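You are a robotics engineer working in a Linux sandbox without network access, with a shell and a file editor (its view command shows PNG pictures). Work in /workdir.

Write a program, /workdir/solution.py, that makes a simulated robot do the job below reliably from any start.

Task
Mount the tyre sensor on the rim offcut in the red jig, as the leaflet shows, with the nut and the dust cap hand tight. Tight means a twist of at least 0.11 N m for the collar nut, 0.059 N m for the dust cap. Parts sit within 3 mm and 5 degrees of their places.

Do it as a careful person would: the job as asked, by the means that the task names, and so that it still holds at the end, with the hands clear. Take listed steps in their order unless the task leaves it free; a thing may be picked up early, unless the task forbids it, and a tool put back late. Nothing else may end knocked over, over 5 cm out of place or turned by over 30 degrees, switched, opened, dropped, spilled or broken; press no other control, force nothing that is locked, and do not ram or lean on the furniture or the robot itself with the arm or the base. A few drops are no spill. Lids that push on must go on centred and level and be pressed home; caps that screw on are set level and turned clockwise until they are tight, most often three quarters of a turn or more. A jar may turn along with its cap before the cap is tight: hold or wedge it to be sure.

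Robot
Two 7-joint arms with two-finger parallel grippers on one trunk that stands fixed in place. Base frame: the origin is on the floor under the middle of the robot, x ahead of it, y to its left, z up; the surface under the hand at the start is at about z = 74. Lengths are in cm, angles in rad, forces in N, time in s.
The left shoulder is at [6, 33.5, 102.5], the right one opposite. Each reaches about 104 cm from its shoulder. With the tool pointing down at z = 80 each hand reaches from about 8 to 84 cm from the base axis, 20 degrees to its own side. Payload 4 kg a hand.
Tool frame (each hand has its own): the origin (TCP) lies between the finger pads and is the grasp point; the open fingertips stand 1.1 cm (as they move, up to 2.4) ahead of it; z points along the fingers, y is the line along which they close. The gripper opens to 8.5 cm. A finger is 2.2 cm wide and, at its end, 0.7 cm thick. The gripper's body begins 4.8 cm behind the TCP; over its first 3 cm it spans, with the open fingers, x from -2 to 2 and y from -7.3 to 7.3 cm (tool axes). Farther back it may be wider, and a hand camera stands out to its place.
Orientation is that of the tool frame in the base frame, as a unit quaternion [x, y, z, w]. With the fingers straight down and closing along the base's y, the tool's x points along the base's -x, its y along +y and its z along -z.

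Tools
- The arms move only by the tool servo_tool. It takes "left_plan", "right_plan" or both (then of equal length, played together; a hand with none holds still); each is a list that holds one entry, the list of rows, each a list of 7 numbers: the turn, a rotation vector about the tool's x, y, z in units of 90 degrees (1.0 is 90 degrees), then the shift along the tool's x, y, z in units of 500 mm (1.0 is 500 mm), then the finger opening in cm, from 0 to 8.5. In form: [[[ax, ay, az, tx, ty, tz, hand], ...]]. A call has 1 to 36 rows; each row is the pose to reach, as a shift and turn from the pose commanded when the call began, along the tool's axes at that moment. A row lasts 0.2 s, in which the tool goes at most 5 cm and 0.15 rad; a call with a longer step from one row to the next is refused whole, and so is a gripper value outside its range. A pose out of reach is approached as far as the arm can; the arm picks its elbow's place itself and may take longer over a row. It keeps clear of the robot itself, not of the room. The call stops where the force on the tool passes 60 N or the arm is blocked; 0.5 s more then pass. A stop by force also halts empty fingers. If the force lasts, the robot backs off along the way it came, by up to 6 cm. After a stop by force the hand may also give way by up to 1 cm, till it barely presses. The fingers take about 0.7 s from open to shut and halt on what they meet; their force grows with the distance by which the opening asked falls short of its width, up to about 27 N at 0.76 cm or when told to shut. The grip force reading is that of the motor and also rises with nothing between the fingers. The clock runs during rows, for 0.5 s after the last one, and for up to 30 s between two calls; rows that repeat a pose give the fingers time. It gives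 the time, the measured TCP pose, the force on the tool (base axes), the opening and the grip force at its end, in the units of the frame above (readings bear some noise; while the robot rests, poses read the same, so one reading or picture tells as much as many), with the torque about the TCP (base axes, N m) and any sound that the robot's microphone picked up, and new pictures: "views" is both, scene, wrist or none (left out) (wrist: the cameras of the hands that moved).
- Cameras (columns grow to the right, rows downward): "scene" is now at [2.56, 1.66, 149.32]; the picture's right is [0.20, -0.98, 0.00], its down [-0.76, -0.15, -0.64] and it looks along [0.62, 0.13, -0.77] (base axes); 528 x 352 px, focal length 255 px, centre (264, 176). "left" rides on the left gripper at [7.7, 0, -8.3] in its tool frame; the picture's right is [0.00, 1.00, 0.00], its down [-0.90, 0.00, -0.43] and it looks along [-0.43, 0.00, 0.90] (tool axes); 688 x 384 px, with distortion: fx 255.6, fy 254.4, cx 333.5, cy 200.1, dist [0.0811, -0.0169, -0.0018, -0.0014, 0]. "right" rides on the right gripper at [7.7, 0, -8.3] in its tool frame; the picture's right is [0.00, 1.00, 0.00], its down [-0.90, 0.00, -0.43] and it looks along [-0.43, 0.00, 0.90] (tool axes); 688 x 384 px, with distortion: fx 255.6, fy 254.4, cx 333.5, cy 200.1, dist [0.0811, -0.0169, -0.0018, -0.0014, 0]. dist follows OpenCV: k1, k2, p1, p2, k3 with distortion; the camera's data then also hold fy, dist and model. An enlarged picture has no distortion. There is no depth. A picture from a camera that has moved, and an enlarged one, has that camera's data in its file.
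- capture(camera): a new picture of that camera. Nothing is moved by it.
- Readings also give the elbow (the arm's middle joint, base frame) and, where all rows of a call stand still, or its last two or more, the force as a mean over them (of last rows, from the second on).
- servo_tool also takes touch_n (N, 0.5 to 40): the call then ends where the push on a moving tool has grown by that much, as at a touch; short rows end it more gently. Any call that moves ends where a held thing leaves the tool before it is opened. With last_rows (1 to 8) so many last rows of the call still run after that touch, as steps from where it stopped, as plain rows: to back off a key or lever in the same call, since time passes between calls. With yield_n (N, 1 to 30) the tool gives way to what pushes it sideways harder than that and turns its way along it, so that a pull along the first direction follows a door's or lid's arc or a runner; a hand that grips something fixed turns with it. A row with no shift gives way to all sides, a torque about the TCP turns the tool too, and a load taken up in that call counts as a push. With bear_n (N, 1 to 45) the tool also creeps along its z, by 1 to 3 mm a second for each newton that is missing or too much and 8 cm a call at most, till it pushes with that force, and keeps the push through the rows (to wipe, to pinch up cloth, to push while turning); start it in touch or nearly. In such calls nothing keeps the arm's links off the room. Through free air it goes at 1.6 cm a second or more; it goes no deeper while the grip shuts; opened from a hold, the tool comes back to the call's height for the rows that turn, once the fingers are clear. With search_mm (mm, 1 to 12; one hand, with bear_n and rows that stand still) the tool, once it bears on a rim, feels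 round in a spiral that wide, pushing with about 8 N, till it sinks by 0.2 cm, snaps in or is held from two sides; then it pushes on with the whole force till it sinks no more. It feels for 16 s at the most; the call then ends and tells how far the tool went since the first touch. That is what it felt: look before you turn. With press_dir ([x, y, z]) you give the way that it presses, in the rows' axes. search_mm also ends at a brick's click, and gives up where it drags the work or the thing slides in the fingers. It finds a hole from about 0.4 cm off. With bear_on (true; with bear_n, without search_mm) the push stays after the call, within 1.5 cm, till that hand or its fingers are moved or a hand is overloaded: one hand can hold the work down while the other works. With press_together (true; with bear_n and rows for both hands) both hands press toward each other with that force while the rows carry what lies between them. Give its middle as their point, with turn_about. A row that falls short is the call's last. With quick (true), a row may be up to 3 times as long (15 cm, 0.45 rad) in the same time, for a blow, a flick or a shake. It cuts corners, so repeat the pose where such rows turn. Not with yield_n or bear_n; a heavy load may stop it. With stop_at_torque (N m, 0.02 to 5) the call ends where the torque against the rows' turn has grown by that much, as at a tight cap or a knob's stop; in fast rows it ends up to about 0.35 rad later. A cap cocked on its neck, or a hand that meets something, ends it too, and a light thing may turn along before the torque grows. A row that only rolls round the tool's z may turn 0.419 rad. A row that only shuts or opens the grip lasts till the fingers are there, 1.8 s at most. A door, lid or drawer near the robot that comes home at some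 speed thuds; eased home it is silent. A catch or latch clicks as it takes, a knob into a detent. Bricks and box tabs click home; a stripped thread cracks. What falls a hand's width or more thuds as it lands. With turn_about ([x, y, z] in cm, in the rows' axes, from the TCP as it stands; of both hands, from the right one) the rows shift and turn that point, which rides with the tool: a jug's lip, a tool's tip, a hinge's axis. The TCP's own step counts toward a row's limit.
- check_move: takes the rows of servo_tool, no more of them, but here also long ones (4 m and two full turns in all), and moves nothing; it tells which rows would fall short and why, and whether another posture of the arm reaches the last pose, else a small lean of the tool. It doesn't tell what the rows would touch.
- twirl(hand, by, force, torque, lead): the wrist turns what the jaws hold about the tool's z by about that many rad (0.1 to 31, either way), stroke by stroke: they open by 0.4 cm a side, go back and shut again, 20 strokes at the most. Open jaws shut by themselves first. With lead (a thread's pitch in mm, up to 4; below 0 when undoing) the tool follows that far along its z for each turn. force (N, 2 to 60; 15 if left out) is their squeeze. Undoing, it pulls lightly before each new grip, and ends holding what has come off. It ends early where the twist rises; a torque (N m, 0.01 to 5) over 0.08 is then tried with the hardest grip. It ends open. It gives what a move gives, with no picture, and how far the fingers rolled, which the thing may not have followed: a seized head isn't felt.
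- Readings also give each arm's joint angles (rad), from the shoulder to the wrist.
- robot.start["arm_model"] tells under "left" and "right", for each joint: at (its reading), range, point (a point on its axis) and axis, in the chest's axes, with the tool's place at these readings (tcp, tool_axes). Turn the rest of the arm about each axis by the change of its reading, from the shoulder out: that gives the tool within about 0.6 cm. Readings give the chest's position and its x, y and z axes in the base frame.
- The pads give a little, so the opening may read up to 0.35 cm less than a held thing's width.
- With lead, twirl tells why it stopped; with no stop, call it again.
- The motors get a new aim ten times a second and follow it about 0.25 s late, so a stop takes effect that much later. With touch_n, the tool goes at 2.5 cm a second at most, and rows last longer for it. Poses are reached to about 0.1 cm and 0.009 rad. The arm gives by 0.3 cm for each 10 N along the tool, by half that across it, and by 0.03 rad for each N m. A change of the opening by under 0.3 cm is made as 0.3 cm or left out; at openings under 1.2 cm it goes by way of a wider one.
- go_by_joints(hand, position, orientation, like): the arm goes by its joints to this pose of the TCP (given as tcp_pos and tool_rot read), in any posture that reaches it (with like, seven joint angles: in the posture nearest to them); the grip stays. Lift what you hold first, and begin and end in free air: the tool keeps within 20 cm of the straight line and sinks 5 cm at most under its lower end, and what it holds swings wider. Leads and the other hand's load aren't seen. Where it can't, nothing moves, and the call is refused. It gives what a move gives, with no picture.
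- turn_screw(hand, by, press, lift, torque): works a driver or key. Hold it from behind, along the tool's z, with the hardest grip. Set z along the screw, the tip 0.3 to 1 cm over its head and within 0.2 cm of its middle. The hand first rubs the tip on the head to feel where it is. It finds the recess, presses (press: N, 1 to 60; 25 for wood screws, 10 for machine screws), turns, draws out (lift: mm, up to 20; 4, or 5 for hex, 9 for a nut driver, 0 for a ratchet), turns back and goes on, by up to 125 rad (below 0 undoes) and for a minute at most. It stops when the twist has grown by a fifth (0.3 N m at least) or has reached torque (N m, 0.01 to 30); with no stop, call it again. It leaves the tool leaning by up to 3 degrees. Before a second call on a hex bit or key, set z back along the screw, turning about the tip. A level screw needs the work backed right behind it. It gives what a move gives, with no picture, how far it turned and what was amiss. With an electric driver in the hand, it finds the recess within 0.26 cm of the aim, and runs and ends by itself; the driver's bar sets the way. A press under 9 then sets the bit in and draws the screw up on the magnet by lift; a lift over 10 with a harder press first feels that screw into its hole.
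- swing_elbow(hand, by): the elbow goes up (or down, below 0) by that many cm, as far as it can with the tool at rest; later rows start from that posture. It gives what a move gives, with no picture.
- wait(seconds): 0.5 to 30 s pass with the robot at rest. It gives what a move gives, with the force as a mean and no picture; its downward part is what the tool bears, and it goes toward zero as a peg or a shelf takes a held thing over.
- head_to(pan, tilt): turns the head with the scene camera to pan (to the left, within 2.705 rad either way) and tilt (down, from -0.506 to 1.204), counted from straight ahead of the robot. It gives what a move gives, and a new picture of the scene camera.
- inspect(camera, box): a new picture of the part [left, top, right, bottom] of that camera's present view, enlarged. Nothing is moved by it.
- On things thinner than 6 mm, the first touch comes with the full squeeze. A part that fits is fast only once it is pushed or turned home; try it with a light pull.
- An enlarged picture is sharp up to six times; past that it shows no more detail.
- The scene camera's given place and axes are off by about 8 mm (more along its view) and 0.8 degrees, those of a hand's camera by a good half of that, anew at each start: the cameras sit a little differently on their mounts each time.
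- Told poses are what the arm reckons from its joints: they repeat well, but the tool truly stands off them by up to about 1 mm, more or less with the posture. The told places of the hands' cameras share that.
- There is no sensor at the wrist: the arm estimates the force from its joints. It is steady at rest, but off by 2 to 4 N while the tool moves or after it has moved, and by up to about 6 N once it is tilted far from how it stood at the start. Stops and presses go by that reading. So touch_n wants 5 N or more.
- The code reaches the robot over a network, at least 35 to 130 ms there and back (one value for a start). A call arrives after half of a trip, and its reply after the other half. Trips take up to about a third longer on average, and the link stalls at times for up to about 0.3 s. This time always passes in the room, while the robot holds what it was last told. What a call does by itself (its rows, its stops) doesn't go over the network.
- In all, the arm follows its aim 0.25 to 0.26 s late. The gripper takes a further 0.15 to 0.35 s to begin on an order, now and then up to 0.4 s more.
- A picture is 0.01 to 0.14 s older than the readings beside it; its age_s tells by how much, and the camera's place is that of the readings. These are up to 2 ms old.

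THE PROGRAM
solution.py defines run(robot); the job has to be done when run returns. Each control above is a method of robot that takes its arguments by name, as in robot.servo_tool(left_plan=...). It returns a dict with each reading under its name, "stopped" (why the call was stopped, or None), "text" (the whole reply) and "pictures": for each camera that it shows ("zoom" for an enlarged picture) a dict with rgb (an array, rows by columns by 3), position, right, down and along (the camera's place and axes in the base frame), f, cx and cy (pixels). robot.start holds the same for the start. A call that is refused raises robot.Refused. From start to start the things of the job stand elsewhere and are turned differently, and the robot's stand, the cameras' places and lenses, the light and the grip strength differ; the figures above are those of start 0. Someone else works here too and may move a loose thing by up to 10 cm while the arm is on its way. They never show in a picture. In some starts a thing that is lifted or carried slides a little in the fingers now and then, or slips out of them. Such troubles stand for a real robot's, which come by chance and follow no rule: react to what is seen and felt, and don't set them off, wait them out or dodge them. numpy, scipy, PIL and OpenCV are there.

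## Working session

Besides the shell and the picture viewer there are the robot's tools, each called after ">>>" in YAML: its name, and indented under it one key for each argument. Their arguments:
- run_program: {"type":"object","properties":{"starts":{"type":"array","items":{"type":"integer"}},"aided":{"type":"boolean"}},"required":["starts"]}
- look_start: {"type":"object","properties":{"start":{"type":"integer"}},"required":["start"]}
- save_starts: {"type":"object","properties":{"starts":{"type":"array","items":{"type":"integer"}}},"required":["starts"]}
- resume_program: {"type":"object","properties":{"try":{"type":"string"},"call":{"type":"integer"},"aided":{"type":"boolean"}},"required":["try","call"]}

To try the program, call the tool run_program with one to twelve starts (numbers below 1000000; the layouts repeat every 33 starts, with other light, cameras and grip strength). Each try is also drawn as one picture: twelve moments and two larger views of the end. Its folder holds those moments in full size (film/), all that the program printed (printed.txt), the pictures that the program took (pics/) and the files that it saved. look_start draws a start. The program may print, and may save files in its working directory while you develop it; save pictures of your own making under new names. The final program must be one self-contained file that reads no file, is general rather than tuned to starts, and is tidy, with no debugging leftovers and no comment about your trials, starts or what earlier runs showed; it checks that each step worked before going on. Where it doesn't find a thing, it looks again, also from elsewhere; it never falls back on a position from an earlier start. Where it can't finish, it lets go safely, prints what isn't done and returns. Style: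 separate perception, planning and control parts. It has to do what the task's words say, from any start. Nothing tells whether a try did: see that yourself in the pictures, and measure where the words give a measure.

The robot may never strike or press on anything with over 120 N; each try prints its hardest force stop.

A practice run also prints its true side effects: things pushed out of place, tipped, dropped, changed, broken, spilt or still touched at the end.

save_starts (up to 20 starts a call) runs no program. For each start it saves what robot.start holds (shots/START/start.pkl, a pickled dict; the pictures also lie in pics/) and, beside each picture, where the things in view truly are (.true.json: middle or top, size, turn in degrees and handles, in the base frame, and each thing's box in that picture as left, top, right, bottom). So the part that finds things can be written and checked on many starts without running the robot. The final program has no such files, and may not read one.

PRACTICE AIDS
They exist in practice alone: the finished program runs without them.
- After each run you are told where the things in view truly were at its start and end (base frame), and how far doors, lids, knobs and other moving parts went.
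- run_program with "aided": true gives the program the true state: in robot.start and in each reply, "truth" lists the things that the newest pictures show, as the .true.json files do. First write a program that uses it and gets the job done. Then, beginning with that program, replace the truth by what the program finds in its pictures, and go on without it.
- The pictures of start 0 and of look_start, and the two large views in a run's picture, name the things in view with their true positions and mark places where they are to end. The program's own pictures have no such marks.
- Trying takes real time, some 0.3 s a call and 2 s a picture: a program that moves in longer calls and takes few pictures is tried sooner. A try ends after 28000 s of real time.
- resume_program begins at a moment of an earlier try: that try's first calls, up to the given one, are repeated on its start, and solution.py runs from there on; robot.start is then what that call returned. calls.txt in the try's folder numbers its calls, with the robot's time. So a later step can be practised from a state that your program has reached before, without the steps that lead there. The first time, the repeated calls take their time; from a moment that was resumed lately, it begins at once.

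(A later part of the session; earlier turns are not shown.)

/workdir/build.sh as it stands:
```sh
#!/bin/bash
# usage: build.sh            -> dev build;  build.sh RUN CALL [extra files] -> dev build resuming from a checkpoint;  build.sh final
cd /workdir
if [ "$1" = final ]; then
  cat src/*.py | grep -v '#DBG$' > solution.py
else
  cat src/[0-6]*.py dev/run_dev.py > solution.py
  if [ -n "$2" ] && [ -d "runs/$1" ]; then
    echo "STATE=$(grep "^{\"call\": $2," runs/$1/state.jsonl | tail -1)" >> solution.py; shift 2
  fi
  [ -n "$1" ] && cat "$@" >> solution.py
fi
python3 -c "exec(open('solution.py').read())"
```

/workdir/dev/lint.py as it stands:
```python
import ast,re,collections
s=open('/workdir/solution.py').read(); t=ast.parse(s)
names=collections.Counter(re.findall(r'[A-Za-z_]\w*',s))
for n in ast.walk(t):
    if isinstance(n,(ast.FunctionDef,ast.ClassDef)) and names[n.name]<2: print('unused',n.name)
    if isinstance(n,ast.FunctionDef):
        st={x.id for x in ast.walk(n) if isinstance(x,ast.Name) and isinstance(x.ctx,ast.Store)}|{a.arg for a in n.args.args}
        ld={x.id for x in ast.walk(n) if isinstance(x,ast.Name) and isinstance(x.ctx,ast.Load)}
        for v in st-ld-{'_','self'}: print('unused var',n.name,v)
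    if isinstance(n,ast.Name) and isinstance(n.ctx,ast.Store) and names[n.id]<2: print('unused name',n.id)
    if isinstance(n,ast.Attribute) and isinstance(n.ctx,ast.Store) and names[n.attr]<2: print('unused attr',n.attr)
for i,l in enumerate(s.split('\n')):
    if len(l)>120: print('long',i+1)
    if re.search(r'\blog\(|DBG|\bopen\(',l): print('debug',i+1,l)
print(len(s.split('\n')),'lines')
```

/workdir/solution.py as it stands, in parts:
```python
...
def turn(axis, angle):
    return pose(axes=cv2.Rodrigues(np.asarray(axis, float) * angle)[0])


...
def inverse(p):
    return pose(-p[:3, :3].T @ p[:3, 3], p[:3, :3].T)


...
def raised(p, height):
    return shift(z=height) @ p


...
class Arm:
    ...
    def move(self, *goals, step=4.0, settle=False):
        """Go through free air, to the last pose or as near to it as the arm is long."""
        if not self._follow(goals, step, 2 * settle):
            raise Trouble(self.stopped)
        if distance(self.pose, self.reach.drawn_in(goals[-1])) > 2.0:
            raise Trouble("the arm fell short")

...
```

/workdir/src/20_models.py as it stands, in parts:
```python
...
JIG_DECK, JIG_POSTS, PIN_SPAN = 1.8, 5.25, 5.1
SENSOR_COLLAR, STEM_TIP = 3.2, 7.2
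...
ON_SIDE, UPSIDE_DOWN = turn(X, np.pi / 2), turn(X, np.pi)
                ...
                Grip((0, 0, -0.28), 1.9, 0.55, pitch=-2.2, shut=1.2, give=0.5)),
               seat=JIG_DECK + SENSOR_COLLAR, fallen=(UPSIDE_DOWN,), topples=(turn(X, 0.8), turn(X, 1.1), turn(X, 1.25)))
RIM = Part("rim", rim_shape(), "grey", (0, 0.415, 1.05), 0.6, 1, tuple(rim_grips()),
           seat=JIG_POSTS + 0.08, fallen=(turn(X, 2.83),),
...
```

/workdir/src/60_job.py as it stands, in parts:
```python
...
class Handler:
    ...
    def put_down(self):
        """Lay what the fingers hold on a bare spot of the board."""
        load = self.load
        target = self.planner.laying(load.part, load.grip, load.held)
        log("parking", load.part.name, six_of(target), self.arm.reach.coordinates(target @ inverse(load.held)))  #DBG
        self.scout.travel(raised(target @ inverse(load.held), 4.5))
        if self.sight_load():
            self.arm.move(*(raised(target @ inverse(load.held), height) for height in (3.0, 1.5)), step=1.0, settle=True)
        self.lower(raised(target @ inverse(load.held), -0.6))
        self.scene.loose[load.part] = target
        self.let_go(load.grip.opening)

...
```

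```bash
cd /workdir && cat src/40_planning.py src/50_control.py src/70_run.py
```

```text
# ======================================================================================
# Planning: where the arm reaches, how to take a part and how to set it down.
# ======================================================================================

TOOL_DOWN = turn(Y, np.pi)
TABLE, BOARD_THICKNESS = 74.0, 1.07
FALLEN = 0.4  # a part that leans more than this is stood up on the board first


class Trouble(Exception):
    """A step did not go as planned."""


def tool_at(coordinates):
    """The tool pose for x, y, z, a lean about the base's x and y, and a yaw about the tool's own axis."""
    return nudge([*coordinates[:5], 0.0]) @ turn(Z, coordinates[5]) @ TOOL_DOWN


def tool_axes(yaw, pitch=0.0):
    """Fingers down with a level closing line; a pitch leans the fingertips toward the camera's side."""
    return turn(Z, yaw) @ TOOL_DOWN @ turn(Y, pitch)


class Reach:
    """What the left arm can get to."""

    def __init__(self, start, side):
        model = start["arm_model"][side]
        chest = pose(start["chest position"], np.transpose(start["chest axes"]))
        base, shoulder, elbow, wrist = apply(chest, model["point"])[[0, 1, 3, 5]]
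        self.shoulder = np.array([base[0], base[1] + np.linalg.norm((shoulder - base)[:2]), shoulder[2]])
        self.upper, self.fore = np.linalg.norm(elbow - shoulder), np.linalg.norm(wrist - elbow)
        self.hand = np.linalg.norm(apply(chest, model["tcp"]) - wrist)
        self.span = self.upper + self.fore - 0.4
        self.bend = model["range"][5][1]

    def bearing(self, point):
        return float(np.arctan2(*(point - self.shoulder)[1::-1]))

    def easy_yaw(self, point):
        """The tool's yaw at this point with the wrist's roll about midway; the elbow stands out to the left."""
        return self.bearing(point) + np.pi - 0.2

    def wrist(self, tool):
        """The wrist as seen from the shoulder."""
        return tool[:3, 3] - self.hand * tool[:3, 2] - self.shoulder

    def coordinates(self, tool, roll=0.0):
        """The inverse of tool_at, with the yaw that lies nearest to this roll of the wrist."""
        tilt = swing(-Z, tool[:3, 2])
        yaw = heading(turn(-tilt, 1.0) @ tool @ TOOL_DOWN)
        middle = self.easy_yaw(tool[:3, 3]) + roll
        return np.r_[tool[:3, 3], tilt[:2], middle + wrap(yaw - middle)]

    def drawn_in(self, tool, spare=0.0):
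        """The pose itself, or the one at its height that is just within reach."""
        x, y, z = self.wrist(tool)
        share = min(np.sqrt(max((self.span - spare) ** 2 - z**2, 0.0)) / np.hypot(x, y), 1.0) - 1
        return shift(share * x, share * y) @ tool

    def strain(self, tool):
        """0 for an easy pose, more as the arm nears a limit, and infinite beyond one."""
        wrist = self.wrist(tool)
        length = np.linalg.norm(wrist)
        if length > self.span:
            return np.inf
        fold = np.arccos((length**2 + self.fore**2 - self.upper**2) / (2 * length * self.fore))
        forearm = apply(turn(unit(np.cross(Z, wrist)), fold), wrist / length)
        bend = np.arccos(np.clip(forearm @ tool[:3, 2], -1, 1))
        roll = abs(self.coordinates(tool)[5] - self.easy_yaw(tool[:3, 3]))
        spares = np.array([(self.span - length) / 0.5, (length - 30) / 8,
                           (self.bend - 0.08 - bend) / 0.08, (2.7 - roll) / 0.25])
        if spares.min() < 0:
            return np.inf
        return 5 * np.sum(np.maximum(1 - spares, 0)) + 0.1 * max(3 - spares[0], 0) + max(0.3 - bend, 0) + 0.05 * roll**2


class Scene:
    """What is known of the workplace."""

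    TRAVEL = 14.5

    def __init__(self, level):
        self.level = level
        self.board = None
        self.clutter = np.zeros((0, 3))
        self.jig = None
        self.loose, self.seated = {}, {}

    def add_board(self, points):
        points = points[:, :2] if self.board is None else np.vstack([self.board.points, points[:, :2]])
        self.board = ConvexHull(points)

    def beyond_board(self, points):
        return (points[:, :2] @ self.board.equations[:, :2].T + self.board.equations[:, 2]).max(axis=1)

    def in_work_area(self, points):
        """On the board, or on the table beside it or in front of it; the leaflet stands behind it."""
        return (self.beyond_board(points) < 15) & (points[:, 0] < self.board.max_bound[0])

    def bodies(self, but=()):
        """The (shape, pose) pairs of all that has been found."""
        places = {**self.loose, **{part: self.jig @ inner for part, inner in self.seated.items()}, JIG: self.jig}
        return [(part.shape, place) for part, place in places.items() if part not in but and place is not None]

    def seat(self, part):
        """Where the part belongs. All follow the stem as the sensor stands, the rim as far as its pins let it."""
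        if part is SENSOR:
            return self.jig @ shift(z=part.seat)
        x, y, _ = 0.7 * self.seated[GROMMET][:3, 3] if part is RIM else apply(self.seated[SENSOR], (0, 0, STEM_TIP))
        return self.jig @ shift(x, y, part.seat)

    def in_place(self, part, place):
        """Whether a part that stands like this is at its place on the jig, screwed down or not."""
        inner = inverse(self.jig) @ place
        lowest = THREADS[part].home if part in THREADS else part.seat
        off = inner[:3, 3] - (0, 0, np.clip(inner[2, 3], lowest, part.seat))
        square = part.small or abs(wrap(heading(inner), 2 * np.pi / part.turns)) < 0.07
        return np.linalg.norm(off) < 0.28 and lean(inner) < 0.08 and square

    def by_jig(self, point):
        return np.linalg.norm((point - self.jig[:3, 3])[:2]) < 13

    def floors(self, point):
        """The heights at which a part may have come to rest near this point."""
        return [self.level + height for height in ((0.0, 2.5, 5.5) if self.by_jig(point) else (0.0,))]

    def room(self, tool, opening, but=()):
        """The gap between the hand and the nearest of the board, the table, the leaflet and the things found."""
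        hand = hand_shape(round(opening, 2))
        local = np.vstack([hand.corners, hand.points, CAMERA_BODY.corners])
        corners = apply(tool, local)
        heights = corners[:, 2] - self.level
        heights += BOARD_THICKNESS * (self.beyond_board(corners) > 0.5)
        bulk = local[:, 2] < -3.0
        gaps = [(heights - 0.7 * bulk).min(), (self.board.max_bound[0] + 0.6 + 0.4 * heights - corners[:, 0]).min()]
        for shape, place in self.bodies(but):
            if distance(tool, place) < 22:
                points = apply(inverse(tool) @ place, shape.contour(np.zeros(3)))
                gaps += [hand.gap(points), CAMERA_BODY.gap(points), shape.gap(apply(inverse(place), corners))]
        return min(gaps)

    def bare_room(self, part):
        """A function that tells how far points on the board are from its edge and from all on it but this part."""
        grid = np.mgrid[0:120:0.5, -60:80:0.5].transpose(1, 2, 0)
        free = self.beyond_board(grid.reshape(-1, 2)).reshape(grid.shape[:2]) < 1.0

        def cells(points):
            index = np.clip(np.rint((points[..., :2] - grid[0, 0]) / 0.5).astype(int), 0, np.subtract(free.shape, 1))
            return index[..., 0], index[..., 1]

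        free[cells(np.vstack([self.clutter] + [apply(at, shape.points) for shape, at in self.bodies((part,))]))] = False
        free[cells(self.jig[:3, 3] + polygon(4.0, 0.0, 12))] = False
        gaps = 0.5 * cv2.distanceTransform(free.astype(np.uint8), cv2.DIST_L2, 5)
        return lambda points: gaps[cells(points)]

    def way_clear(self, way):
        """The gap between the jig and the other things on the board while it is slid by this much."""
        points = np.vstack([self.clutter] + [apply(place, part.shape.points) for part, place in self.loose.items()])
        points = apply(inverse(self.jig), np.c_[points[:, :2], np.full(len(points), self.level + 1.0)])
        points = points[(np.abs(points[:, :2]) > JIG.shape.corners.max(axis=0)[:2] + 0.4).any(axis=1)]
        return min(JIG.shape.gap(points - share * way @ self.jig[:3, :3]) for share in np.linspace(0.2, 1.0, 5))

    def clutter_room(self, tool, opening, middle):
        """The gap between the fingers and the wooden pegs and holders, apart from one under this point."""
        points = self.clutter[near(middle, 8)(self.clutter) & ~near(middle, 1.1)(self.clutter)]
        points = np.vstack([points, points + (0, 0, 0.7), [middle + 50]])
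        return hand_shape(round(opening, 2)).gap(apply(inverse(tool), points))


def grasp_on(grip, spin, pitch):
    """The tool's pose in the frame of the thing that it holds."""
    axes = turn(X, grip.roll) @ tool_axes(grip.spin + spin, pitch)
    depth = (grip.depth - 0.75 * abs(np.sin(pitch))) / max(abs(np.cos(pitch)), 0.4) if grip.on_edges else grip.depth
    return shift(*grip.point) @ axes @ shift(z=depth - tip_lead(grip.width))


def spins(count):
    count = count or 22
    return np.arange(count) * 2 * np.pi / count


def crowding(gap):
    """The cost of so small a gap. A fingertip may just touch, if there is no other way."""
    return 1.5 * max(0.8 - gap, 0) + 20 * max(0.05 - gap, 0)


def cheapest(options):
    """The (cost, ...) tuple with the least cost, or None if none is possible."""
    return min((option for option in options if np.isfinite(option[0])), key=lambda option: option[0], default=None)


class Planner:
    AHEAD = (58.0, 7.0)  # the first look is from over here, as far out as the hand gets with ease at that height
    PITCHES = np.arange(-31, 32) / 10
    STEEPEST, FLATTEST = -0.5, -0.25  # the fingers point down by at least this much, and to tip a part upright

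    def __init__(self, reach, scene):
        self.reach, self.scene = reach, scene
        self.tried = []  # the tool's poses at the grasps so far, so that one that failed is not chosen again

    def overhead(self, mount, point, height, aside=0.0):
        """A tool pose with the camera looking straight down from this height over the board."""
        axes = tool_axes(self.reach.bearing(point) + np.pi, np.arccos(mount[2, 2]))
        camera = np.r_[point[:2], self.scene.level + height] + aside * axes[:3, 1]
        return shift(*(camera - apply(axes, mount[:3, 3]))) @ axes

    def stations(self, mount):
        """Poses from which to look over the whole board, each seeing what the fingers hide in another."""
        yield self.square_on(mount, self.AHEAD, 37)
        for offset in ((-12, -15), (-12, 15), (-2, -12), (-2, 12), (-24, 0)):
            board = self.scene.board
            middle = self.AHEAD if board is None else (board.min_bound + board.max_bound) / 2
            yield self.square_on(mount, np.add(middle, offset), 33)

    def square_on(self, mount, spot, height):
        axes = tool_axes(np.pi, np.arccos(mount[2, 2]))
        return shift(*(np.r_[spot, self.scene.level + height] - apply(axes, mount[:3, 3]))) @ axes

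    def around(self, point, roll, pitch, back=13.5):
        """A tool pose that shows this point just ahead of the fingers, with the wrist rolled from its middle."""
        return shift(*point) @ tool_axes(self.reach.easy_yaw(point) + roll, pitch) @ shift(-1.0, 0, -back)

    def cost_at(self, tool, grip, rise, but):
        """How hard it is to come down to this pose from so high above, and to work the fingers there."""
        cost = self.reach.strain(tool) + self.reach.strain(raised(tool, rise))
        gap = np.inf
        for height, opening in ((0.0, grip.width), *((height, grip.opening) for height in (0.0, 2.0, 4.0))):
            if not np.isfinite(cost) or (gap := min(gap, self.scene.room(raised(tool, height), opening, but))) < -0.2:
                return np.inf
        return cost + crowding(gap)

    def placing(self, part, grip, held):
        """The best (cost, the part's pose) for setting it on the jig when it is held like this, or None."""
        targets = [self.scene.seat(part) @ turn(Z, spin) for spin in spins(0 if part.small else part.turns)]
        if held[2, 2] > -0.8:
            return None
        rise = part.entry + 1.0 - part.seat
        return cheapest((self.cost_at(target @ inverse(held), grip, rise, (part,)), target) for target in targets)

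    def parkings(self, part, grip, held):
        """The ways to lay it on the board as near to upright as can be, as (cost, the part's pose)."""
        spots = np.mgrid[40:80:1.5, -20:50:1.5, :1].reshape(3, -1).T + (0, 0, self.scene.level)
        unease = np.abs(np.linalg.norm((spots - self.reach.shoulder)[:, :2], axis=1) - 52)
        spots = spots[np.argsort(unease + 0.3 * np.linalg.norm(spots - self.scene.jig[:3, 3], axis=1))]
        outline = np.vstack([part.shape.points[::6], apply(inverse(held), hand_shape(grip.opening).points[::12])])
        level_grip = turn(Z, -np.arctan2(held[1, 1], held[1, 0]) if part.small else 0.0)
        bare = self.scene.bare_room(part)
        standing, *lying = [(tilt, 0.0, self.STEEPEST) for tilt in part.flat_tilts]
        tipping = [(tilt, drop, self.FLATTEST) for drop in (0.0, 1.5, 3.0) for tilt in part.topples]
        for tilt, drop, limit in (standing, *tipping, *lying):
            options = []
            for yaw, spin in itertools.product(spins(12), spins(1 if part is RIM or lean(tilt) == 0 else 2)):
                rest = upright((0, 0, drop), yaw) @ part.resting(tilt) @ turn(Z, spin) @ level_grip
                if (rest @ inverse(held))[2, 2] < limit:
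                    for spot in spots[bare(spots[:, None] + apply(rest, outline)).min(axis=1) > 2.0][:1]:
                        cost = self.cost_at(shift(*spot) @ rest @ inverse(held), grip, 3.0, (part,))
                        options.append((cost + 4 * lean(tilt) + drop, shift(*spot) @ rest))
            if cheapest(options):
                return [option for option in options if np.isfinite(option[0])]
        return []

    def parking(self, part, grip, held):
        return cheapest(self.parkings(part, grip, held))

    def laying(self, part, grip, held):
        """The part's pose for laying it on the board. If it has to lie on its side, then so that it can be stood up."""

        def askew(place):
            firsts = (itertools.islice(self.grasps(part, place, other), 1) for other in part.grips)
            return min((np.pi - lean(grasp) for first in firsts for _, grasp in first), default=np.pi)

        best = cheapest((cost + (10 * askew(place) if lean(place) > 1.4 else 0), place)
                        for cost, place in self.parkings(part, grip, held))
        if best is None:
            raise Trouble(f"there is nowhere to put the {part.name} down")
        return best[1]

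    def grasps(self, part, place, grip):
        """The ways to get the fingers round a part that lies at this place, as (cost, grasp), handy ones first."""
        middle, points = apply(place, part.middle), part.shape.contour(np.zeros(3))
        if part.small and np.sin(lean(place)) > 0.1:
            angles = np.arctan2(place[2, 1], place[2, 0]) + spins(0)  # from the one that closes along a level line
        else:
            angles = spins(part.turns * (1 + (part is RIM)))
        for pitch in sorted(self.PITCHES, key=lambda pitch: abs(pitch - grip.pitch)):
            options = []
            for grasp in (grasp_on(grip, spin, pitch) for spin in angles):
                tool = place @ grasp
                if tool[2, 2] > self.STEEPEST or part.small and abs(tool[2, 1]) > 0.3:
                    continue
                if hand_shape(grip.width).gap(apply(inverse(grasp), points)) < -0.13:
                    continue
                cost = grip.unease + 3 * abs(pitch - grip.pitch) + 3 * abs(tool[2, 1])
                cost += self.cost_at(tool, grip, 3.0, (part,))
                if np.isfinite(cost):
                    cost += crowding(self.scene.clutter_room(tool, grip.opening, middle))
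                    options.append((cost + sum(np.abs(tool - other).max() < 0.25 for other in self.tried), grasp))
            yield from sorted(options, key=lambda option: option[0])[:2]

    def taking(self, part, place):
        """The best (grip, grasp) by which the part can be set on the jig, or else be laid down better, or None."""
        for onward in (self.placing, self.parking) if lean(place) < FALLEN else (self.parking,):
            best = (np.inf,)
            for grip in part.grips:
                for cost, grasp in itertools.islice(self.grasps(part, place, grip), 12 * (grip.unease + 1 < best[0])):
                    step = onward(part, grip, inverse(grasp)) if cost < best[0] else None
                    if step and cost + step[0] < best[0]:
                        best = (cost + step[0], grip, grasp)
            if np.isfinite(best[0]):
                self.tried.append(place @ best[2])
                return best[1:]
        return None

    def shortfall(self, jig, spare):
        """How far the jig has to come for the hand to stand upright over the cap, with this much reach to spare."""
        tool = jig @ shift(z=CAP.seat + 2.0) @ grasp_on(CAP.grips[0], 0.0, 0.0)
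        return (self.reach.drawn_in(tool, spare) - tool)[:3, 3]

    def jig_slid(self, way):
        """Where to slide the jig so that it gets this far that way, past what lies on the board and within reach."""
        options = []
        for aside in np.linspace(-0.9, 0.9, 7):
            slide = apply(turn(Z, aside), way) / np.cos(aside)
            goal = shift(*slide) @ self.scene.jig
            cost = np.linalg.norm(slide) + 3 * crowding(self.scene.way_clear(slide))
            options.append((cost + 2 * np.linalg.norm(self.shortfall(goal, 0.5)), goal))
        return cheapest(options)[1]

    def jig_aside(self, part, place):
        """Where to slide the jig for a part that can't be taken: away from it, or nearer if it lies all on the jig."""
        jig = self.scene.jig[:3, 3]
        rides = apply(place, part.shape.corners)[:, 2].min() > self.scene.level + 1.0
        way = self.reach.shoulder - jig if rides else jig - apply(place, part.middle)
        return self.jig_slid(3.0 * unit(way * (1, 1, 0)))

    def sliding(self, goal):
        """The best (grip, grasp) by which to slide the jig to this pose."""
        options = []
        for grip in RIM_GRIPS if RIM in self.scene.seated else POST_GRIPS:
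            for spin, pitch in itertools.product(spins(2), self.PITCHES[np.abs(self.PITCHES) < 1.0]):
                grasp = grasp_on(grip, spin, pitch)
                cost = self.cost_at(self.scene.jig @ grasp, grip, 2.5, (RIM,) if grip in RIM_GRIPS else ())
                options.append((cost + 2 * abs(pitch) + grip.spin + self.reach.strain(goal @ grasp), grip, grasp))
        if not cheapest(options):
            raise Trouble("the jig is out of reach")
        return cheapest(options)[1:]

# ======================================================================================
# Control: one arm, moved along straight lines.
# ======================================================================================


class Dropped(Trouble):
    """What the fingers held has left them."""


class Arm:
    """Sends rows to one arm and keeps track of the pose that they are counted from."""

    ROWS, ROW_TURN = 18, 0.14

    def __init__(self, robot, side):
        self.robot, self.side = robot, side
        self.reach = Reach(robot.start, side)
        self._read(robot.start)
        self.aim, self.opening = self.pose, min(self.width, 8.5)

    def _read(self, reply):
        self.pose = tool_pose(reply, self.side)
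        self.width = float(reply[self.side + "_width"])
        self.force = np.array(reply[self.side + "_contact_force"], float)
        self.roll = -float(reply[self.side + "_joint angles"][6])
        self.stopped = reply["stopped"]

    def _call(self, control, **arguments):
        try:
            self._read(getattr(self.robot, control)(**arguments))
        except self.robot.Refused as refusal:
            raise Trouble(f"a move was refused: {refusal}") from refusal

    def play(self, poses, **options):
        """Run through the poses in one call; tells whether it got to the end."""
        steps = [six_of(inverse(self.aim) @ p) for p in poses]
        rows = [[*map(float, s[3:] / (np.pi / 2)), *map(float, s[:3] / 50), float(self.opening)] for s in steps]
        self._call("servo_tool", **{self.side + "_plan": [rows]}, views="none", **options)
        slack = six_of(inverse(poses[-1]) @ self.pose)
        if np.linalg.norm(slack[:3]) > 0.12 or np.linalg.norm(slack[3:]) > 0.012 or self.stopped:  #DBG
            log("      slack", len(poses), slack, self.force, (self.stopped or "")[:70])  #DBG
        if self.stopped or np.linalg.norm(slack[:3]) > 0.6 or np.linalg.norm(slack[3:]) > 0.06:
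            self.aim = self.pose
        else:
            self.aim = poses[-1] @ nudge(0.25 * slack * (np.linalg.norm(slack[:3]) < 0.12))
        if "left the tool" in (self.stopped or ""):
            raise Dropped("a part slipped out of the fingers")
        return not self.stopped

    def _line(self, start, end, step):
        change = end - start
        angle = np.hypot(*change[3:5]) + abs(change[5])
        count = int(np.ceil(max(np.linalg.norm(change[:3]) / step, angle / self.ROW_TURN, 1) - 0.05))
        return [start + change * k / count for k in range(1, count + 1)]

    def _follow(self, goals, step, rests, **options):
        """Go by these poses, rolling the way round that the wrist allows; tells whether nothing stopped it."""
        path = [self.reach.coordinates(self.aim, self.roll)]
        for goal in goals:
            path += self._line(path[-1], self.reach.coordinates(self.reach.drawn_in(goal)), step)
        path = path[1:] + path[-1:] * rests
        for _ in range(len(path) // self.ROWS + 2):
            path[:1] = self._line(self.reach.coordinates(self.aim, self.roll), path[0], step)
            if not self.play([tool_at(point) for point in path[:self.ROWS]], **options):
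                return False
            del path[:self.ROWS]
            if not path:
                break
        return True

    def move(self, *goals, step=4.0, settle=False):
        """Go through free air, to the last pose or as near to it as the arm is long."""
        if not self._follow(goals, step, 2 * settle):
            raise Trouble(self.stopped)
        if distance(self.pose, self.reach.drawn_in(goals[-1])) > 2.0:
            raise Trouble("the arm fell short")

    def unfold(self, goal):
        """Go to a pose high over the work by the joints, into the posture with the elbow up that Reach reckons with."""
        roll = self.reach.coordinates(goal)[5] - self.reach.easy_yaw(goal[:3, 3])
        like = [-self.reach.bearing(goal[:3, 3]) - 0.2, 0.4, -0.2, 1.4, 0.1, 1.4, -roll]
        self._call("go_by_joints", hand=self.side, position=goal[:3, 3].tolist(), like=like,
                   orientation=Rotation.from_matrix(goal[:3, :3]).as_quat().tolist())
        self.aim = self.pose

    def feel(self, goal, force=7.0, step=0.3):
        """Go slowly till the goal or a touch; tells whether it got to the goal."""
        return self._follow([goal], step, 1, touch_n=force)

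    def grip(self, opening):
        self.opening = float(np.clip(opening, 0.0, 8.5))
        self.play([self.aim] * 5)

    def twirl(self, angle, thread):
        """Screw on what stands between the fingers; tells whether the twist rose to the thread's torque."""
        self._call("twirl", hand=self.side, by=angle, lead=thread.lead, torque=thread.torque)
        self.aim, self.opening = self.pose, self.width
        return "torque asked" in (self.stopped or "")


def run(robot):
    Job(robot).do()
```

```bash
cd /workdir && python3 - <<'EOF'
import re
p='src/20_models.py'; s=open(p).read()
old='''               seat=JIG_DECK + SENSOR_COLLAR, fallen=(UPSIDE_DOWN,), topples=(turn(X, 0.8), turn(X, 1.1), turn(X, 1.25)))'''
new='''               seat=JIG_DECK + SENSOR_COLLAR, fallen=(UPSIDE_DOWN,),
               topples=tuple(turn(X, angle) for angle in (0.8, 1.1, 1.25)))'''
assert old in s; open(p,'w').write(s.replace(old,new))
p='src/60_job.py'; s=open(p).read()
old='''            self.arm.move(*(raised(target @ inverse(load.held), height) for height in (3.0, 1.5)), step=1.0, settle=True)
'''
new='''            tool = target @ inverse(load.held)
            self.arm.move(raised(tool, 3.0), raised(tool, 1.5), step=1.0, settle=True)
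'''
assert old in s; open(p,'w').write(s.replace(old,new))
EOF
./build.sh final && python3 dev/lint.py; grep -n "log(\|DBG\|print(" solution.py; cp solution.py final_v1.py
```

```text
debug 517         self.tone = cv2.GaussianBlur(np.log(self.rgb + 25.0), (0, 0), 1.0)
debug 518         red, green, blue = cv2.split(cv2.GaussianBlur(np.log(self.rgb + 8.0), (0, 0), 1.0))
debug 562             tone = cv2.GaussianBlur(np.log(small + 25.0), (0, 0), 0.7)
1880 lines
517:        self.tone = cv2.GaussianBlur(np.log(self.rgb + 25.0), (0, 0), 1.0)
518:        red, green, blue = cv2.split(cv2.GaussianBlur(np.log(self.rgb + 8.0), (0, 0), 1.0))
562:            tone = cv2.GaussianBlur(np.log(small + 25.0), (0, 0), 0.7)
1872:                print(f"Stopped, as {trouble}. Not done: {', '.join(list(steps)[done:])}.")
```

>>> run_program:
  starts: [22,23,24,25,26,27,28,29,30,31,32]

```text
start 22: the program ran to its end; ended at 684 s after 237 calls; force stops 0; side effects: none; picture: runs/068_start22/film.png
truly, at the start (base frame, cm): valve jig middle [70.1, 5.7, 78.3], turned -63.0 degrees; upright tyre sensor middle [65.0, 24.0, 78.7], turned -90.0 degrees; sealing grommet middle [73.0, -12.0, 76.3], turned -90.0 degrees; wheel rim offcut middle [75.9, 26.0, 76.9], turned -90.0 degrees; collar nut middle [79.4, -18.4, 76.0], turned 14.0 degrees; dust cap middle [55.0, 0.6, 75.9], turned -118.0 degrees; blue parts board middle [68.0, 4.0, 75.1], turned -90.0 degrees
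truly, at the end (base frame, cm): valve jig middle [70.1, 5.7, 78.3], turned -63.0 degrees; upright tyre sensor middle [70.1, 5.8, 80.5], turned -64.0 degrees; wheel rim offcut middle [70.5, 6.0, 81.4], turned -64.0 degrees; collar nut middle [70.1, 5.8, 81.8], turned -46.0 degrees; dust cap middle [70.1, 5.8, 83.9], turned -113.0 degrees; blue parts board middle [68.0, 4.0, 75.1], turned -90.0 degrees; valve mount leaflet middle [94.8, 4.0, 87.3], turned -90.0 degrees

start 23: the program ran to its end; ended at 655 s after 219 calls; force stops 0; side effects: none; picture: runs/068_start23/film.png
truly, at the start (base frame, cm): valve jig middle [62.9, 11.8, 78.3], turned -131.0 degrees; upright tyre sensor middle [60.0, 29.0, 78.7], turned -90.0 degrees; sealing grommet middle [68.0, -7.0, 76.3], turned -90.0 degrees; wheel rim offcut middle [70.9, 31.0, 76.9], turned -90.0 degrees; collar nut middle [73.1, -13.6, 76.0], turned 156.0 degrees; dust cap middle [50.8, 6.1, 75.9], turned -103.0 degrees; blue parts board middle [63.0, 9.0, 75.1], turned -90.0 degrees
truly, at the end (base frame, cm): valve jig middle [62.9, 11.8, 78.3], turned -132.0 degrees; upright tyre sensor middle [62.9, 11.8, 80.5], turned 48.0 degrees; sealing grommet middle [62.9, 11.8, 80.5], turned 35.0 degrees; wheel rim offcut middle [63.2, 11.6, 81.4], turned -132.0 degrees; collar nut middle [62.9, 11.8, 81.8], turned 157.0 degrees; dust cap middle [62.9, 11.8, 83.9], turned -88.0 degrees; blue parts board middle [63.0, 9.0, 75.1], turned -90.0 degrees; valve mount leaflet middle [89.8, 9.0, 87.3], turned -90.0 degrees

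start 24: the program ran to its end; ended at 579 s after 186 calls; force stops 0; side effects: none; picture: runs/068_start24/film.png
truly, at the start (base frame, cm): valve jig middle [65.8, 8.6, 78.3], turned -75.0 degrees; upright tyre sensor middle [65.0, 34.0, 78.7], turned -90.0 degrees; sealing grommet middle [73.0, -2.0, 76.3], turned -90.0 degrees; wheel rim offcut middle [75.9, 36.0, 76.9], turned -90.0 degrees; collar nut middle [68.0, -9.0, 76.4], turned -90.0 degrees; dust cap middle [57.7, 5.5, 75.9], turned 109.0 degrees; blue parts board middle [68.0, 14.0, 75.1], turned -90.0 degrees
truly, at the end (base frame, cm): valve jig middle [65.8, 8.6, 78.3], turned -75.0 degrees; upright tyre sensor middle [65.8, 8.6, 80.5], turned -76.0 degrees; sealing grommet middle [65.8, 8.6, 80.5], turned -134.0 degrees; wheel rim offcut middle [66.2, 8.7, 81.4], turned -76.0 degrees; collar nut middle [65.8, 8.6, 81.8], turned -103.0 degrees; dust cap middle [65.8, 8.6, 83.9], turned 98.0 degrees; blue parts board middle [68.0, 14.0, 75.1], turned -90.0 degrees; valve mount leaflet middle [94.8, 14.0, 87.3], turned -90.0 degrees

start 25: the program ran to its end; ended at 596 s after 185 calls; force stops 0; side effects: none; picture: runs/068_start25/film.png
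truly, at the start (base frame, cm): valve jig middle [67.1, 7.9, 78.3], turned 13.0 degrees; upright tyre sensor middle [65.0, 34.0, 78.7], turned -90.0 degrees; sealing grommet middle [73.0, -2.0, 76.3], turned -90.0 degrees; wheel rim offcut middle [75.9, 36.0, 76.9], turned -90.0 degrees; collar nut middle [68.0, -9.0, 76.4], turned -90.0 degrees; dust cap middle [55.0, 13.1, 75.9], turned -21.0 degrees; blue parts board middle [68.0, 14.0, 75.1], turned -90.0 degrees
truly, at the end (base frame, cm): valve jig middle [67.1, 7.9, 78.3], turned 13.0 degrees; upright tyre sensor middle [67.0, 7.9, 80.5], turned 12.0 degrees; sealing grommet middle [67.1, 7.9, 80.5], turned -41.0 degrees; wheel rim offcut middle [66.9, 8.3, 81.4], turned 13.0 degrees; collar nut middle [67.0, 7.9, 81.8], turned -102.0 degrees; dust cap middle [67.0, 7.9, 83.9], turned -27.0 degrees; blue parts board middle [68.0, 14.0, 75.1], turned -90.0 degrees; valve mount leaflet middle [94.8, 14.0, 87.3], turned -90.0 degrees

start 26: the program ran to its end; ended at 619 s after 207 calls; force stops 0; side effects: none; picture: runs/068_start26/film.png
truly, at the start (base frame, cm): valve jig middle [72.0, -2.0, 78.3], turned -3.0 degrees; upright tyre sensor middle [60.0, 19.0, 78.7], turned -90.0 degrees; sealing grommet middle [68.0, -17.0, 76.3], turned -90.0 degrees; wheel rim offcut middle [70.9, 21.0, 76.9], turned -90.0 degrees; collar nut middle [59.0, -23.8, 76.0], turned -19.0 degrees; dust cap middle [51.6, -9.7, 75.9], turned -34.0 degrees; blue parts board middle [63.0, -1.0, 75.1], turned -90.0 degrees
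truly, at the end (base frame, cm): valve jig middle [71.2, -1.5, 78.3], turned -4.0 degrees; upright tyre sensor middle [71.2, -1.5, 80.5], turned -4.0 degrees; sealing grommet middle [71.3, -1.6, 80.5], turned -28.0 degrees; wheel rim offcut middle [71.3, -1.1, 81.4], turned -4.0 degrees; collar nut middle [71.2, -1.5, 81.8], turned -46.0 degrees; dust cap middle [71.3, -1.5, 83.9], turned -22.0 degrees; blue parts board middle [63.0, -1.0, 75.1], turned -90.0 degrees; valve mount leaflet middle [89.8, -1.0, 87.3], turned -90.0 degrees

start 27: the program ran to its end; ended at 636 s after 221 calls; force stops 0; side effects: none; picture: runs/068_start27/film.png
truly, at the start (base frame, cm): valve jig middle [72.1, 10.8, 78.3], turned 148.0 degrees; upright tyre sensor middle [65.0, 34.0, 78.7], turned -90.0 degrees; sealing grommet middle [73.0, -2.0, 76.3], turned -90.0 degrees; wheel rim offcut middle [75.9, 36.0, 76.9], turned -90.0 degrees; collar nut middle [72.9, -8.9, 76.0], turned 177.0 degrees; dust cap middle [60.9, 24.0, 75.9], turned 45.0 degrees; blue parts board middle [68.0, 14.0, 75.1], turned -90.0 degrees
truly, at the end (base frame, cm): valve jig middle [72.1, 10.8, 78.3], turned 148.0 degrees; upright tyre sensor middle [72.1, 10.9, 80.5], turned -33.0 degrees; sealing grommet middle [72.1, 10.9, 80.5], turned -91.0 degrees; wheel rim offcut middle [71.9, 10.5, 81.4], turned 147.0 degrees; collar nut middle [72.1, 10.9, 81.8], turned 125.0 degrees; dust cap middle [72.1, 10.8, 83.9], turned 28.0 degrees; blue parts board middle [68.0, 14.0, 75.1], turned -90.0 degrees; valve mount leaflet middle [94.8, 14.0, 87.3], turned -90.0 degrees

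start 28: the program ran to its end; ended at 829 s after 270 calls; force stops 0; side effects: none; picture: runs/068_start28/film.png
truly, at the start (base frame, cm): valve jig middle [70.8, 16.3, 78.3], turned -77.0 degrees; upright tyre sensor middle [60.0, 34.0, 78.7], turned -90.0 degrees; sealing grommet middle [68.0, -2.0, 76.3], turned -90.0 degrees; wheel rim offcut middle [70.9, 36.0, 76.9], turned -90.0 degrees; collar nut middle [63.0, -9.0, 76.4], turned -90.0 degrees; dust cap middle [48.2, 4.4, 75.9], turned 39.0 degrees; blue parts board middle [63.0, 14.0, 75.1], turned -90.0 degrees
truly, at the end (base frame, cm): valve jig middle [70.8, 16.3, 78.3], turned -77.0 degrees; upright tyre sensor middle [70.8, 16.3, 80.5], turned -78.0 degrees; wheel rim offcut middle [71.2, 16.5, 81.4], turned -77.0 degrees; collar nut middle [70.8, 16.3, 81.8], turned -147.0 degrees; dust cap middle [70.8, 16.3, 83.9], turned 45.0 degrees; valve mount leaflet middle [89.8, 14.0, 87.3], turned -90.0 degrees; blue parts board middle [63.0, 14.0, 75.1], turned -90.0 degrees

start 29: the program ran to its end; ended at 596 s after 189 calls; force stops 0; side effects: none; picture: runs/068_start29/film.png
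truly, at the start (base frame, cm): valve jig middle [62.1, 3.9, 78.3], turned 119.0 degrees; upright tyre sensor middle [60.0, 29.0, 78.7], turned -90.0 degrees; sealing grommet middle [68.0, -7.0, 76.3], turned -90.0 degrees; wheel rim offcut middle [70.9, 31.0, 76.9], turned -90.0 degrees; collar nut middle [59.2, -7.9, 76.0], turned -60.0 degrees; dust cap middle [50.2, 15.0, 75.9], turned 31.0 degrees; blue parts board middle [63.0, 9.0, 75.1], turned -90.0 degrees
truly, at the end (base frame, cm): valve jig middle [62.1, 3.9, 78.3], turned 119.0 degrees; upright tyre sensor middle [62.1, 3.9, 80.5], turned -62.0 degrees; sealing grommet middle [62.1, 3.9, 80.5], turned -98.0 degrees; wheel rim offcut middle [61.8, 3.7, 81.4], turned 118.0 degrees; collar nut middle [62.1, 3.9, 81.8], turned -56.0 degrees; dust cap middle [62.1, 3.9, 83.9], turned 17.0 degrees; blue parts board middle [63.0, 9.0, 75.1], turned -90.0 degrees; valve mount leaflet middle [89.8, 9.0, 87.3], turned -90.0 degrees

start 30: the program ran to its end; ended at 640 s after 213 calls; force stops 0; side effects: none; picture: runs/068_start30/film.png
truly, at the start (base frame, cm): valve jig middle [67.9, 16.2, 78.3], turned 89.0 degrees; upright tyre sensor middle [60.0, 29.0, 78.7], turned -90.0 degrees; sealing grommet middle [68.0, -7.0, 76.3], turned -90.0 degrees; wheel rim offcut middle [70.9, 31.0, 76.9], turned -90.0 degrees; collar nut middle [63.0, -14.0, 76.4], turned -90.0 degrees; dust cap middle [53.3, -4.9, 75.9], turned 173.0 degrees; blue parts board middle [63.0, 9.0, 75.1], turned -90.0 degrees
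truly, at the end (base frame, cm): valve jig middle [67.9, 16.2, 78.3], turned 89.0 degrees; upright tyre sensor middle [67.9, 16.2, 80.5], turned -92.0 degrees; sealing grommet middle [67.9, 16.2, 80.5], turned -130.0 degrees; wheel rim offcut middle [67.5, 16.2, 81.4], turned 88.0 degrees; collar nut middle [67.9, 16.2, 81.8], turned -102.0 degrees; dust cap middle [67.9, 16.2, 83.9], turned -164.0 degrees; blue parts board middle [63.0, 9.0, 75.1], turned -90.0 degrees; valve mount leaflet middle [89.8, 9.0, 87.3], turned -90.0 degrees

start 31: the program ran to its end; ended at 609 s after 221 calls; force stops 0; side effects: none; picture: runs/068_start31/film.png
truly, at the start (base frame, cm): valve jig middle [64.9, 17.5, 78.3], turned 18.0 degrees; upright tyre sensor middle [60.0, 29.0, 78.7], turned -90.0 degrees; sealing grommet middle [68.0, -7.0, 76.3], turned -90.0 degrees; wheel rim offcut middle [70.9, 31.0, 76.9], turned -90.0 degrees; collar nut middle [63.0, -14.0, 76.4], turned -90.0 degrees; dust cap middle [52.9, -9.1, 75.9], turned -149.0 degrees; blue parts board middle [63.0, 9.0, 75.1], turned -90.0 degrees
truly, at the end (base frame, cm): valve jig middle [64.9, 17.5, 78.3], turned 17.0 degrees; upright tyre sensor middle [64.9, 17.5, 80.5], turned 17.0 degrees; wheel rim offcut middle [64.8, 17.9, 81.4], turned 17.0 degrees; collar nut middle [64.9, 17.5, 81.8], turned -103.0 degrees; dust cap middle [64.9, 17.5, 83.9], turned -132.0 degrees; blue parts board middle [63.0, 9.0, 75.1], turned -90.0 degrees; valve mount leaflet middle [90.1, 8.2, 87.3], turned -90.0 degrees

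start 32: the program ran to its end; ended at 623 s after 221 calls; force stops 0; side effects: none; picture: runs/068_start32/film.png
truly, at the start (base frame, cm): valve jig middle [71.0, 11.4, 78.3], turned -10.0 degrees; upright tyre sensor middle [65.0, 34.0, 78.7], turned -90.0 degrees; sealing grommet middle [73.0, -2.0, 76.3], turned -90.0 degrees; wheel rim offcut middle [75.9, 36.0, 76.9], turned -90.0 degrees; collar nut middle [64.0, -9.3, 76.0], turned 88.0 degrees; dust cap middle [58.7, 28.2, 75.9], turned 4.0 degrees
truly, at the end (base frame, cm): valve jig middle [71.0, 11.5, 78.3], turned -10.0 degrees; upright tyre sensor middle [71.0, 11.5, 80.5], turned -11.0 degrees; sealing grommet middle [71.0, 11.5, 80.5], turned -82.0 degrees; wheel rim offcut middle [71.1, 11.9, 81.4], turned -10.0 degrees; collar nut middle [71.0, 11.5, 81.8], turned 31.0 degrees; dust cap middle [71.0, 11.5, 83.9], turned -8.0 degrees; blue parts board middle [68.0, 14.0, 75.1], turned -90.0 degrees; valve mount leaflet middle [94.8, 14.0, 87.3], turned -90.0 degrees
```

View /workdir/runs/068_start31/film.png

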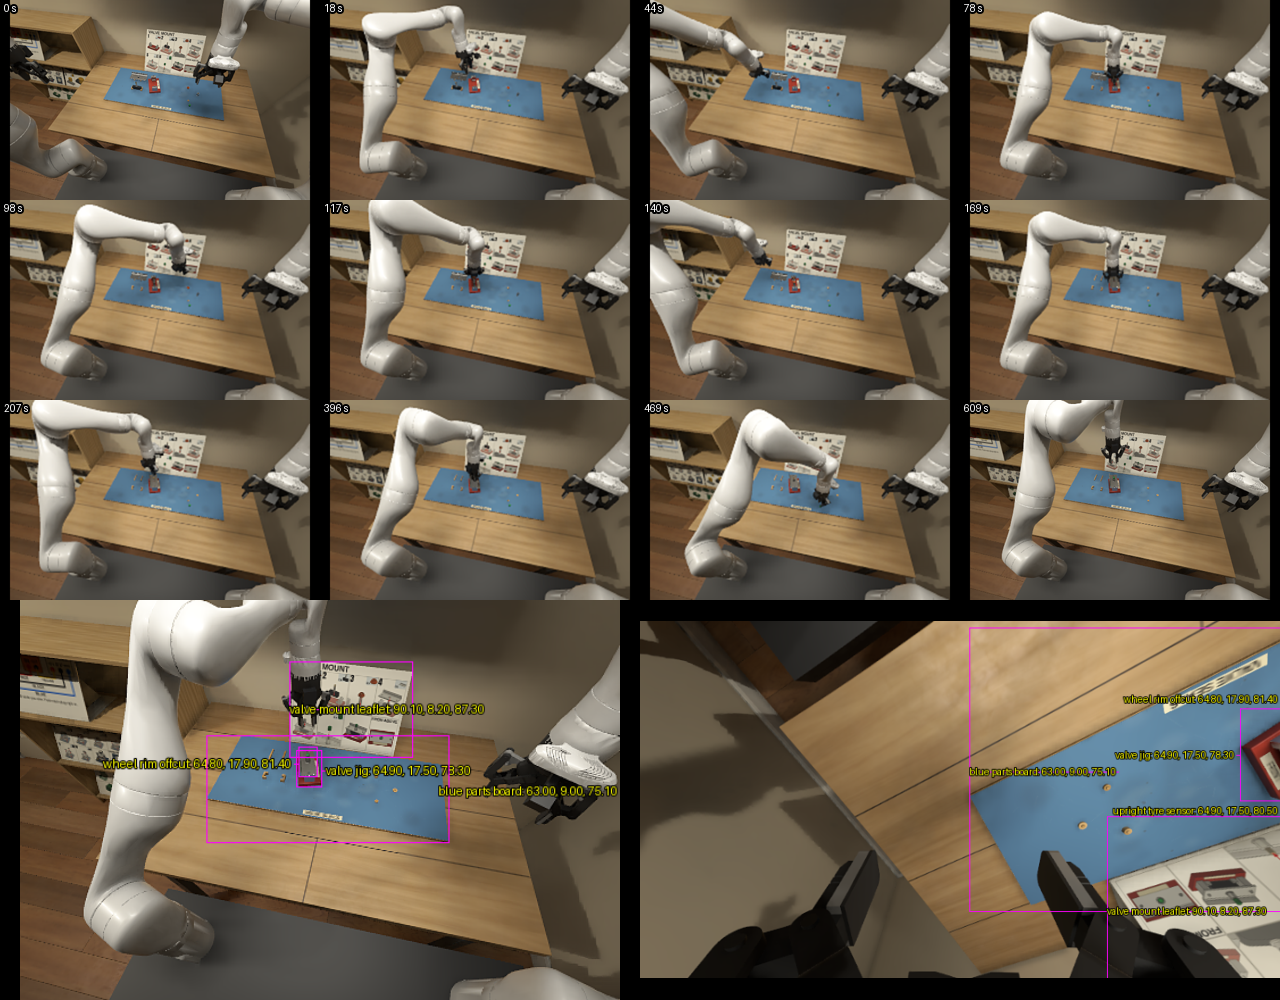

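```bash
cd /workdir && ls runs/068_start31 runs/068_start31/film | head -40; cat runs/068_start31/printed.txt; head -50 runs/068_start31/calls.txt | cut -c1-220
```

```text
runs/068_start31:
calls.txt
film
film.png
pics
printed.txt
solution.py

runs/068_start31/film:
00_0s.png
01_18s.png
02_44s.png
03_78s.png
04_98s.png
05_117s.png
06_140s.png
07_169s.png
08_207s.png
09_396s.png
10_469s.png
11_609s.png
1 1.6 s servo_tool
2 6.1 s go_by_joints
3 7.2 s servo_tool
4 7.2 s capture
5 11.0 s inspect
6 11.1 s inspect
7 11.1 s inspect
8 11.2 s inspect
9 11.3 s inspect
10 11.3 s inspect
11 13.3 s servo_tool
12 13.3 s inspect
13 17.8 s servo_tool
14 17.8 s inspect
15 21.5 s servo_tool
16 21.6 s inspect
17 26.4 s servo_tool
18 29.5 s servo_tool
19 29.6 s inspect
20 33.4 s servo_tool
21 33.5 s inspect
22 44.1 s servo_tool
23 45.0 s servo_tool
24 45.0 s inspect
25 46.6 s servo_tool
26 46.7 s inspect
27 57.8 s inspect
28 62.2 s servo_tool
29 62.2 s inspect
30 65.8 s servo_tool
31 67.8 s servo_tool
32 69.3 s servo_tool
33 73.5 s servo_tool
34 74.2 s servo_tool
35 74.2 s inspect
36 74.7 s inspect
37 76.8 s servo_tool
38 76.9 s inspect
39 77.3 s inspect
40 78.5 s servo_tool
41 80.9 s servo_tool
42 82.2 s servo_tool
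43 84.1 s servo_tool
44 85.4 s servo_tool
45 89.2 s servo_tool
46 89.2 s inspect
47 89.3 s inspect
48 92.9 s servo_tool
49 92.9 s inspect
50 93.0 s inspect
```

>>> save_starts:
  starts: [31]

```text
shots/31: start.pkl, pics/000_scene.true.json, pics/000_right.true.json, pics/000_left.true.json
```

```bash
cd /workdir && python3 - <<'EOF'
from PIL import Image
import glob
fs=sorted(glob.glob('runs/068_start31/film/*.png'))
ims=[Image.open(f) for f in fs]
print(ims[0].size)
W,H=ims[0].size
box=(int(W*0.35),int(H*0.1),int(W*0.75),int(H*0.55))
cs=[im.crop(box).resize((420,315),Image.LANCZOS) for im in ims]
out=Image.new('RGB',(420*4,315*3))
for i,c in enumerate(cs): out.paste(c,((i%4)*420,(i//4)*315))
out.save('pics/leaf31.png')
EOF
```

```text
(640, 400)
```

```bash
cd /workdir && python3 - <<'EOF'
import json,glob
for f in glob.glob('shots/31/pics/*.true.json'):
    d=json.load(open(f))
    items = d if isinstance(d,list) else d.get('things',d)
    for t in items:
        if 'leaflet' in str(t): print(f,t)
EOF
```

```text
(no output)
```

View /workdir/pics/leaf31.png

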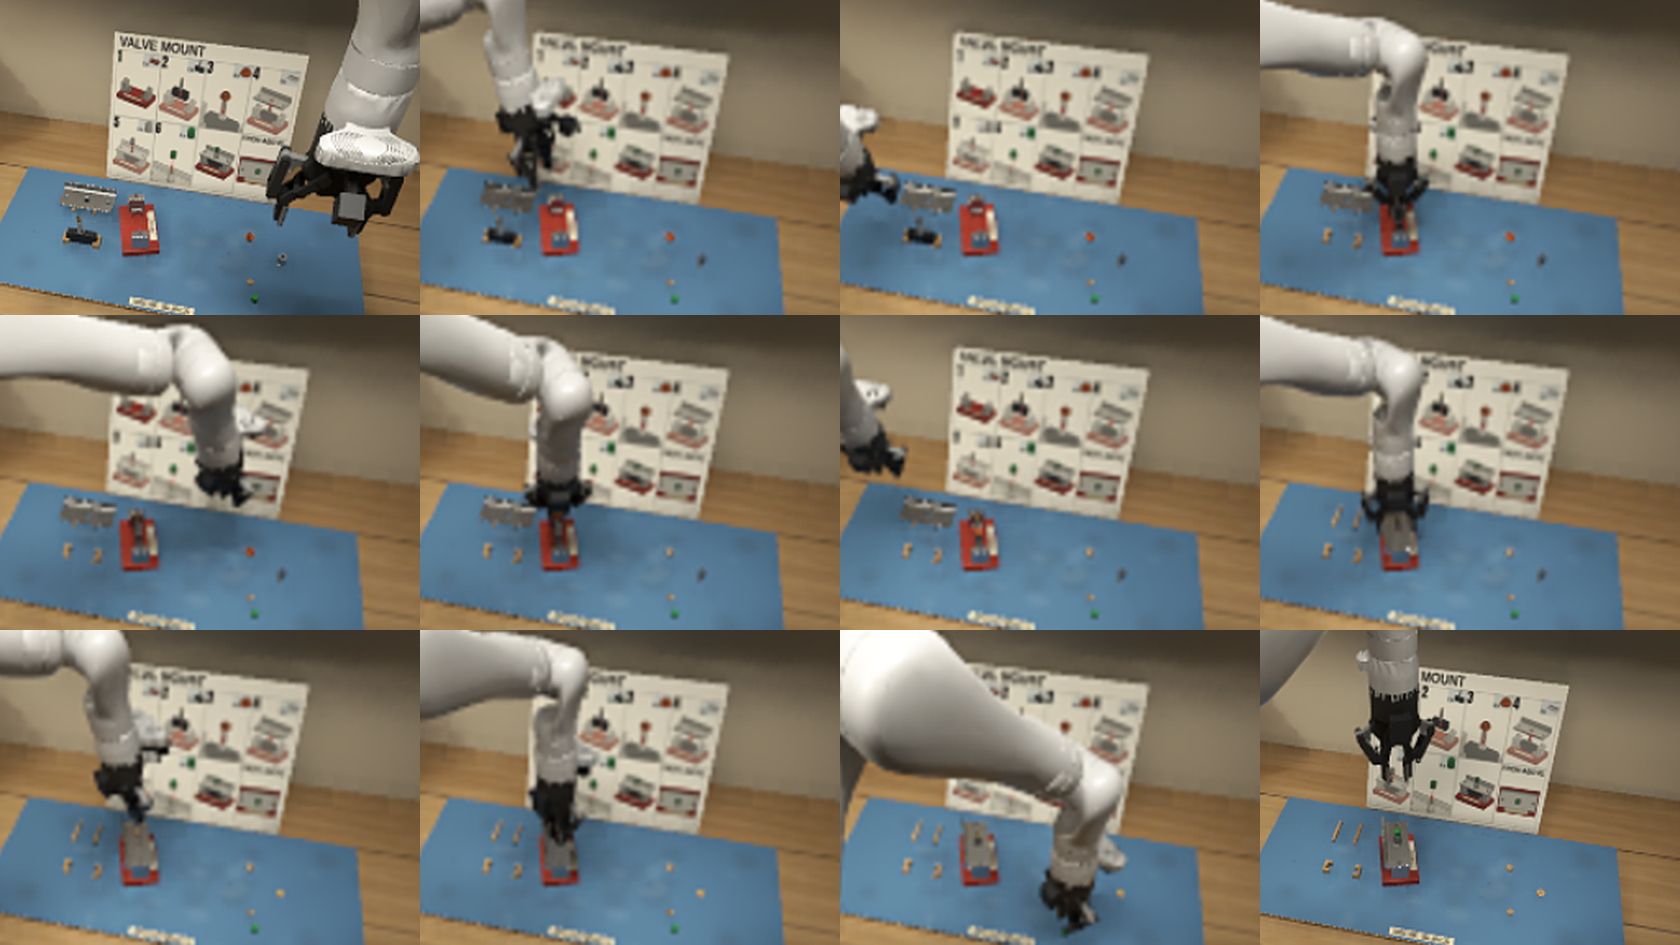

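```bash
cd /workdir && ./build.sh && python3 -c "
print([ (n, n%33) for n in range(1012,1024)])"
```

```text
[(1012, 22), (1013, 23), (1014, 24), (1015, 25), (1016, 26), (1017, 27), (1018, 28), (1019, 29), (1020, 30), (1021, 31), (1022, 32), (1023, 0)]
```

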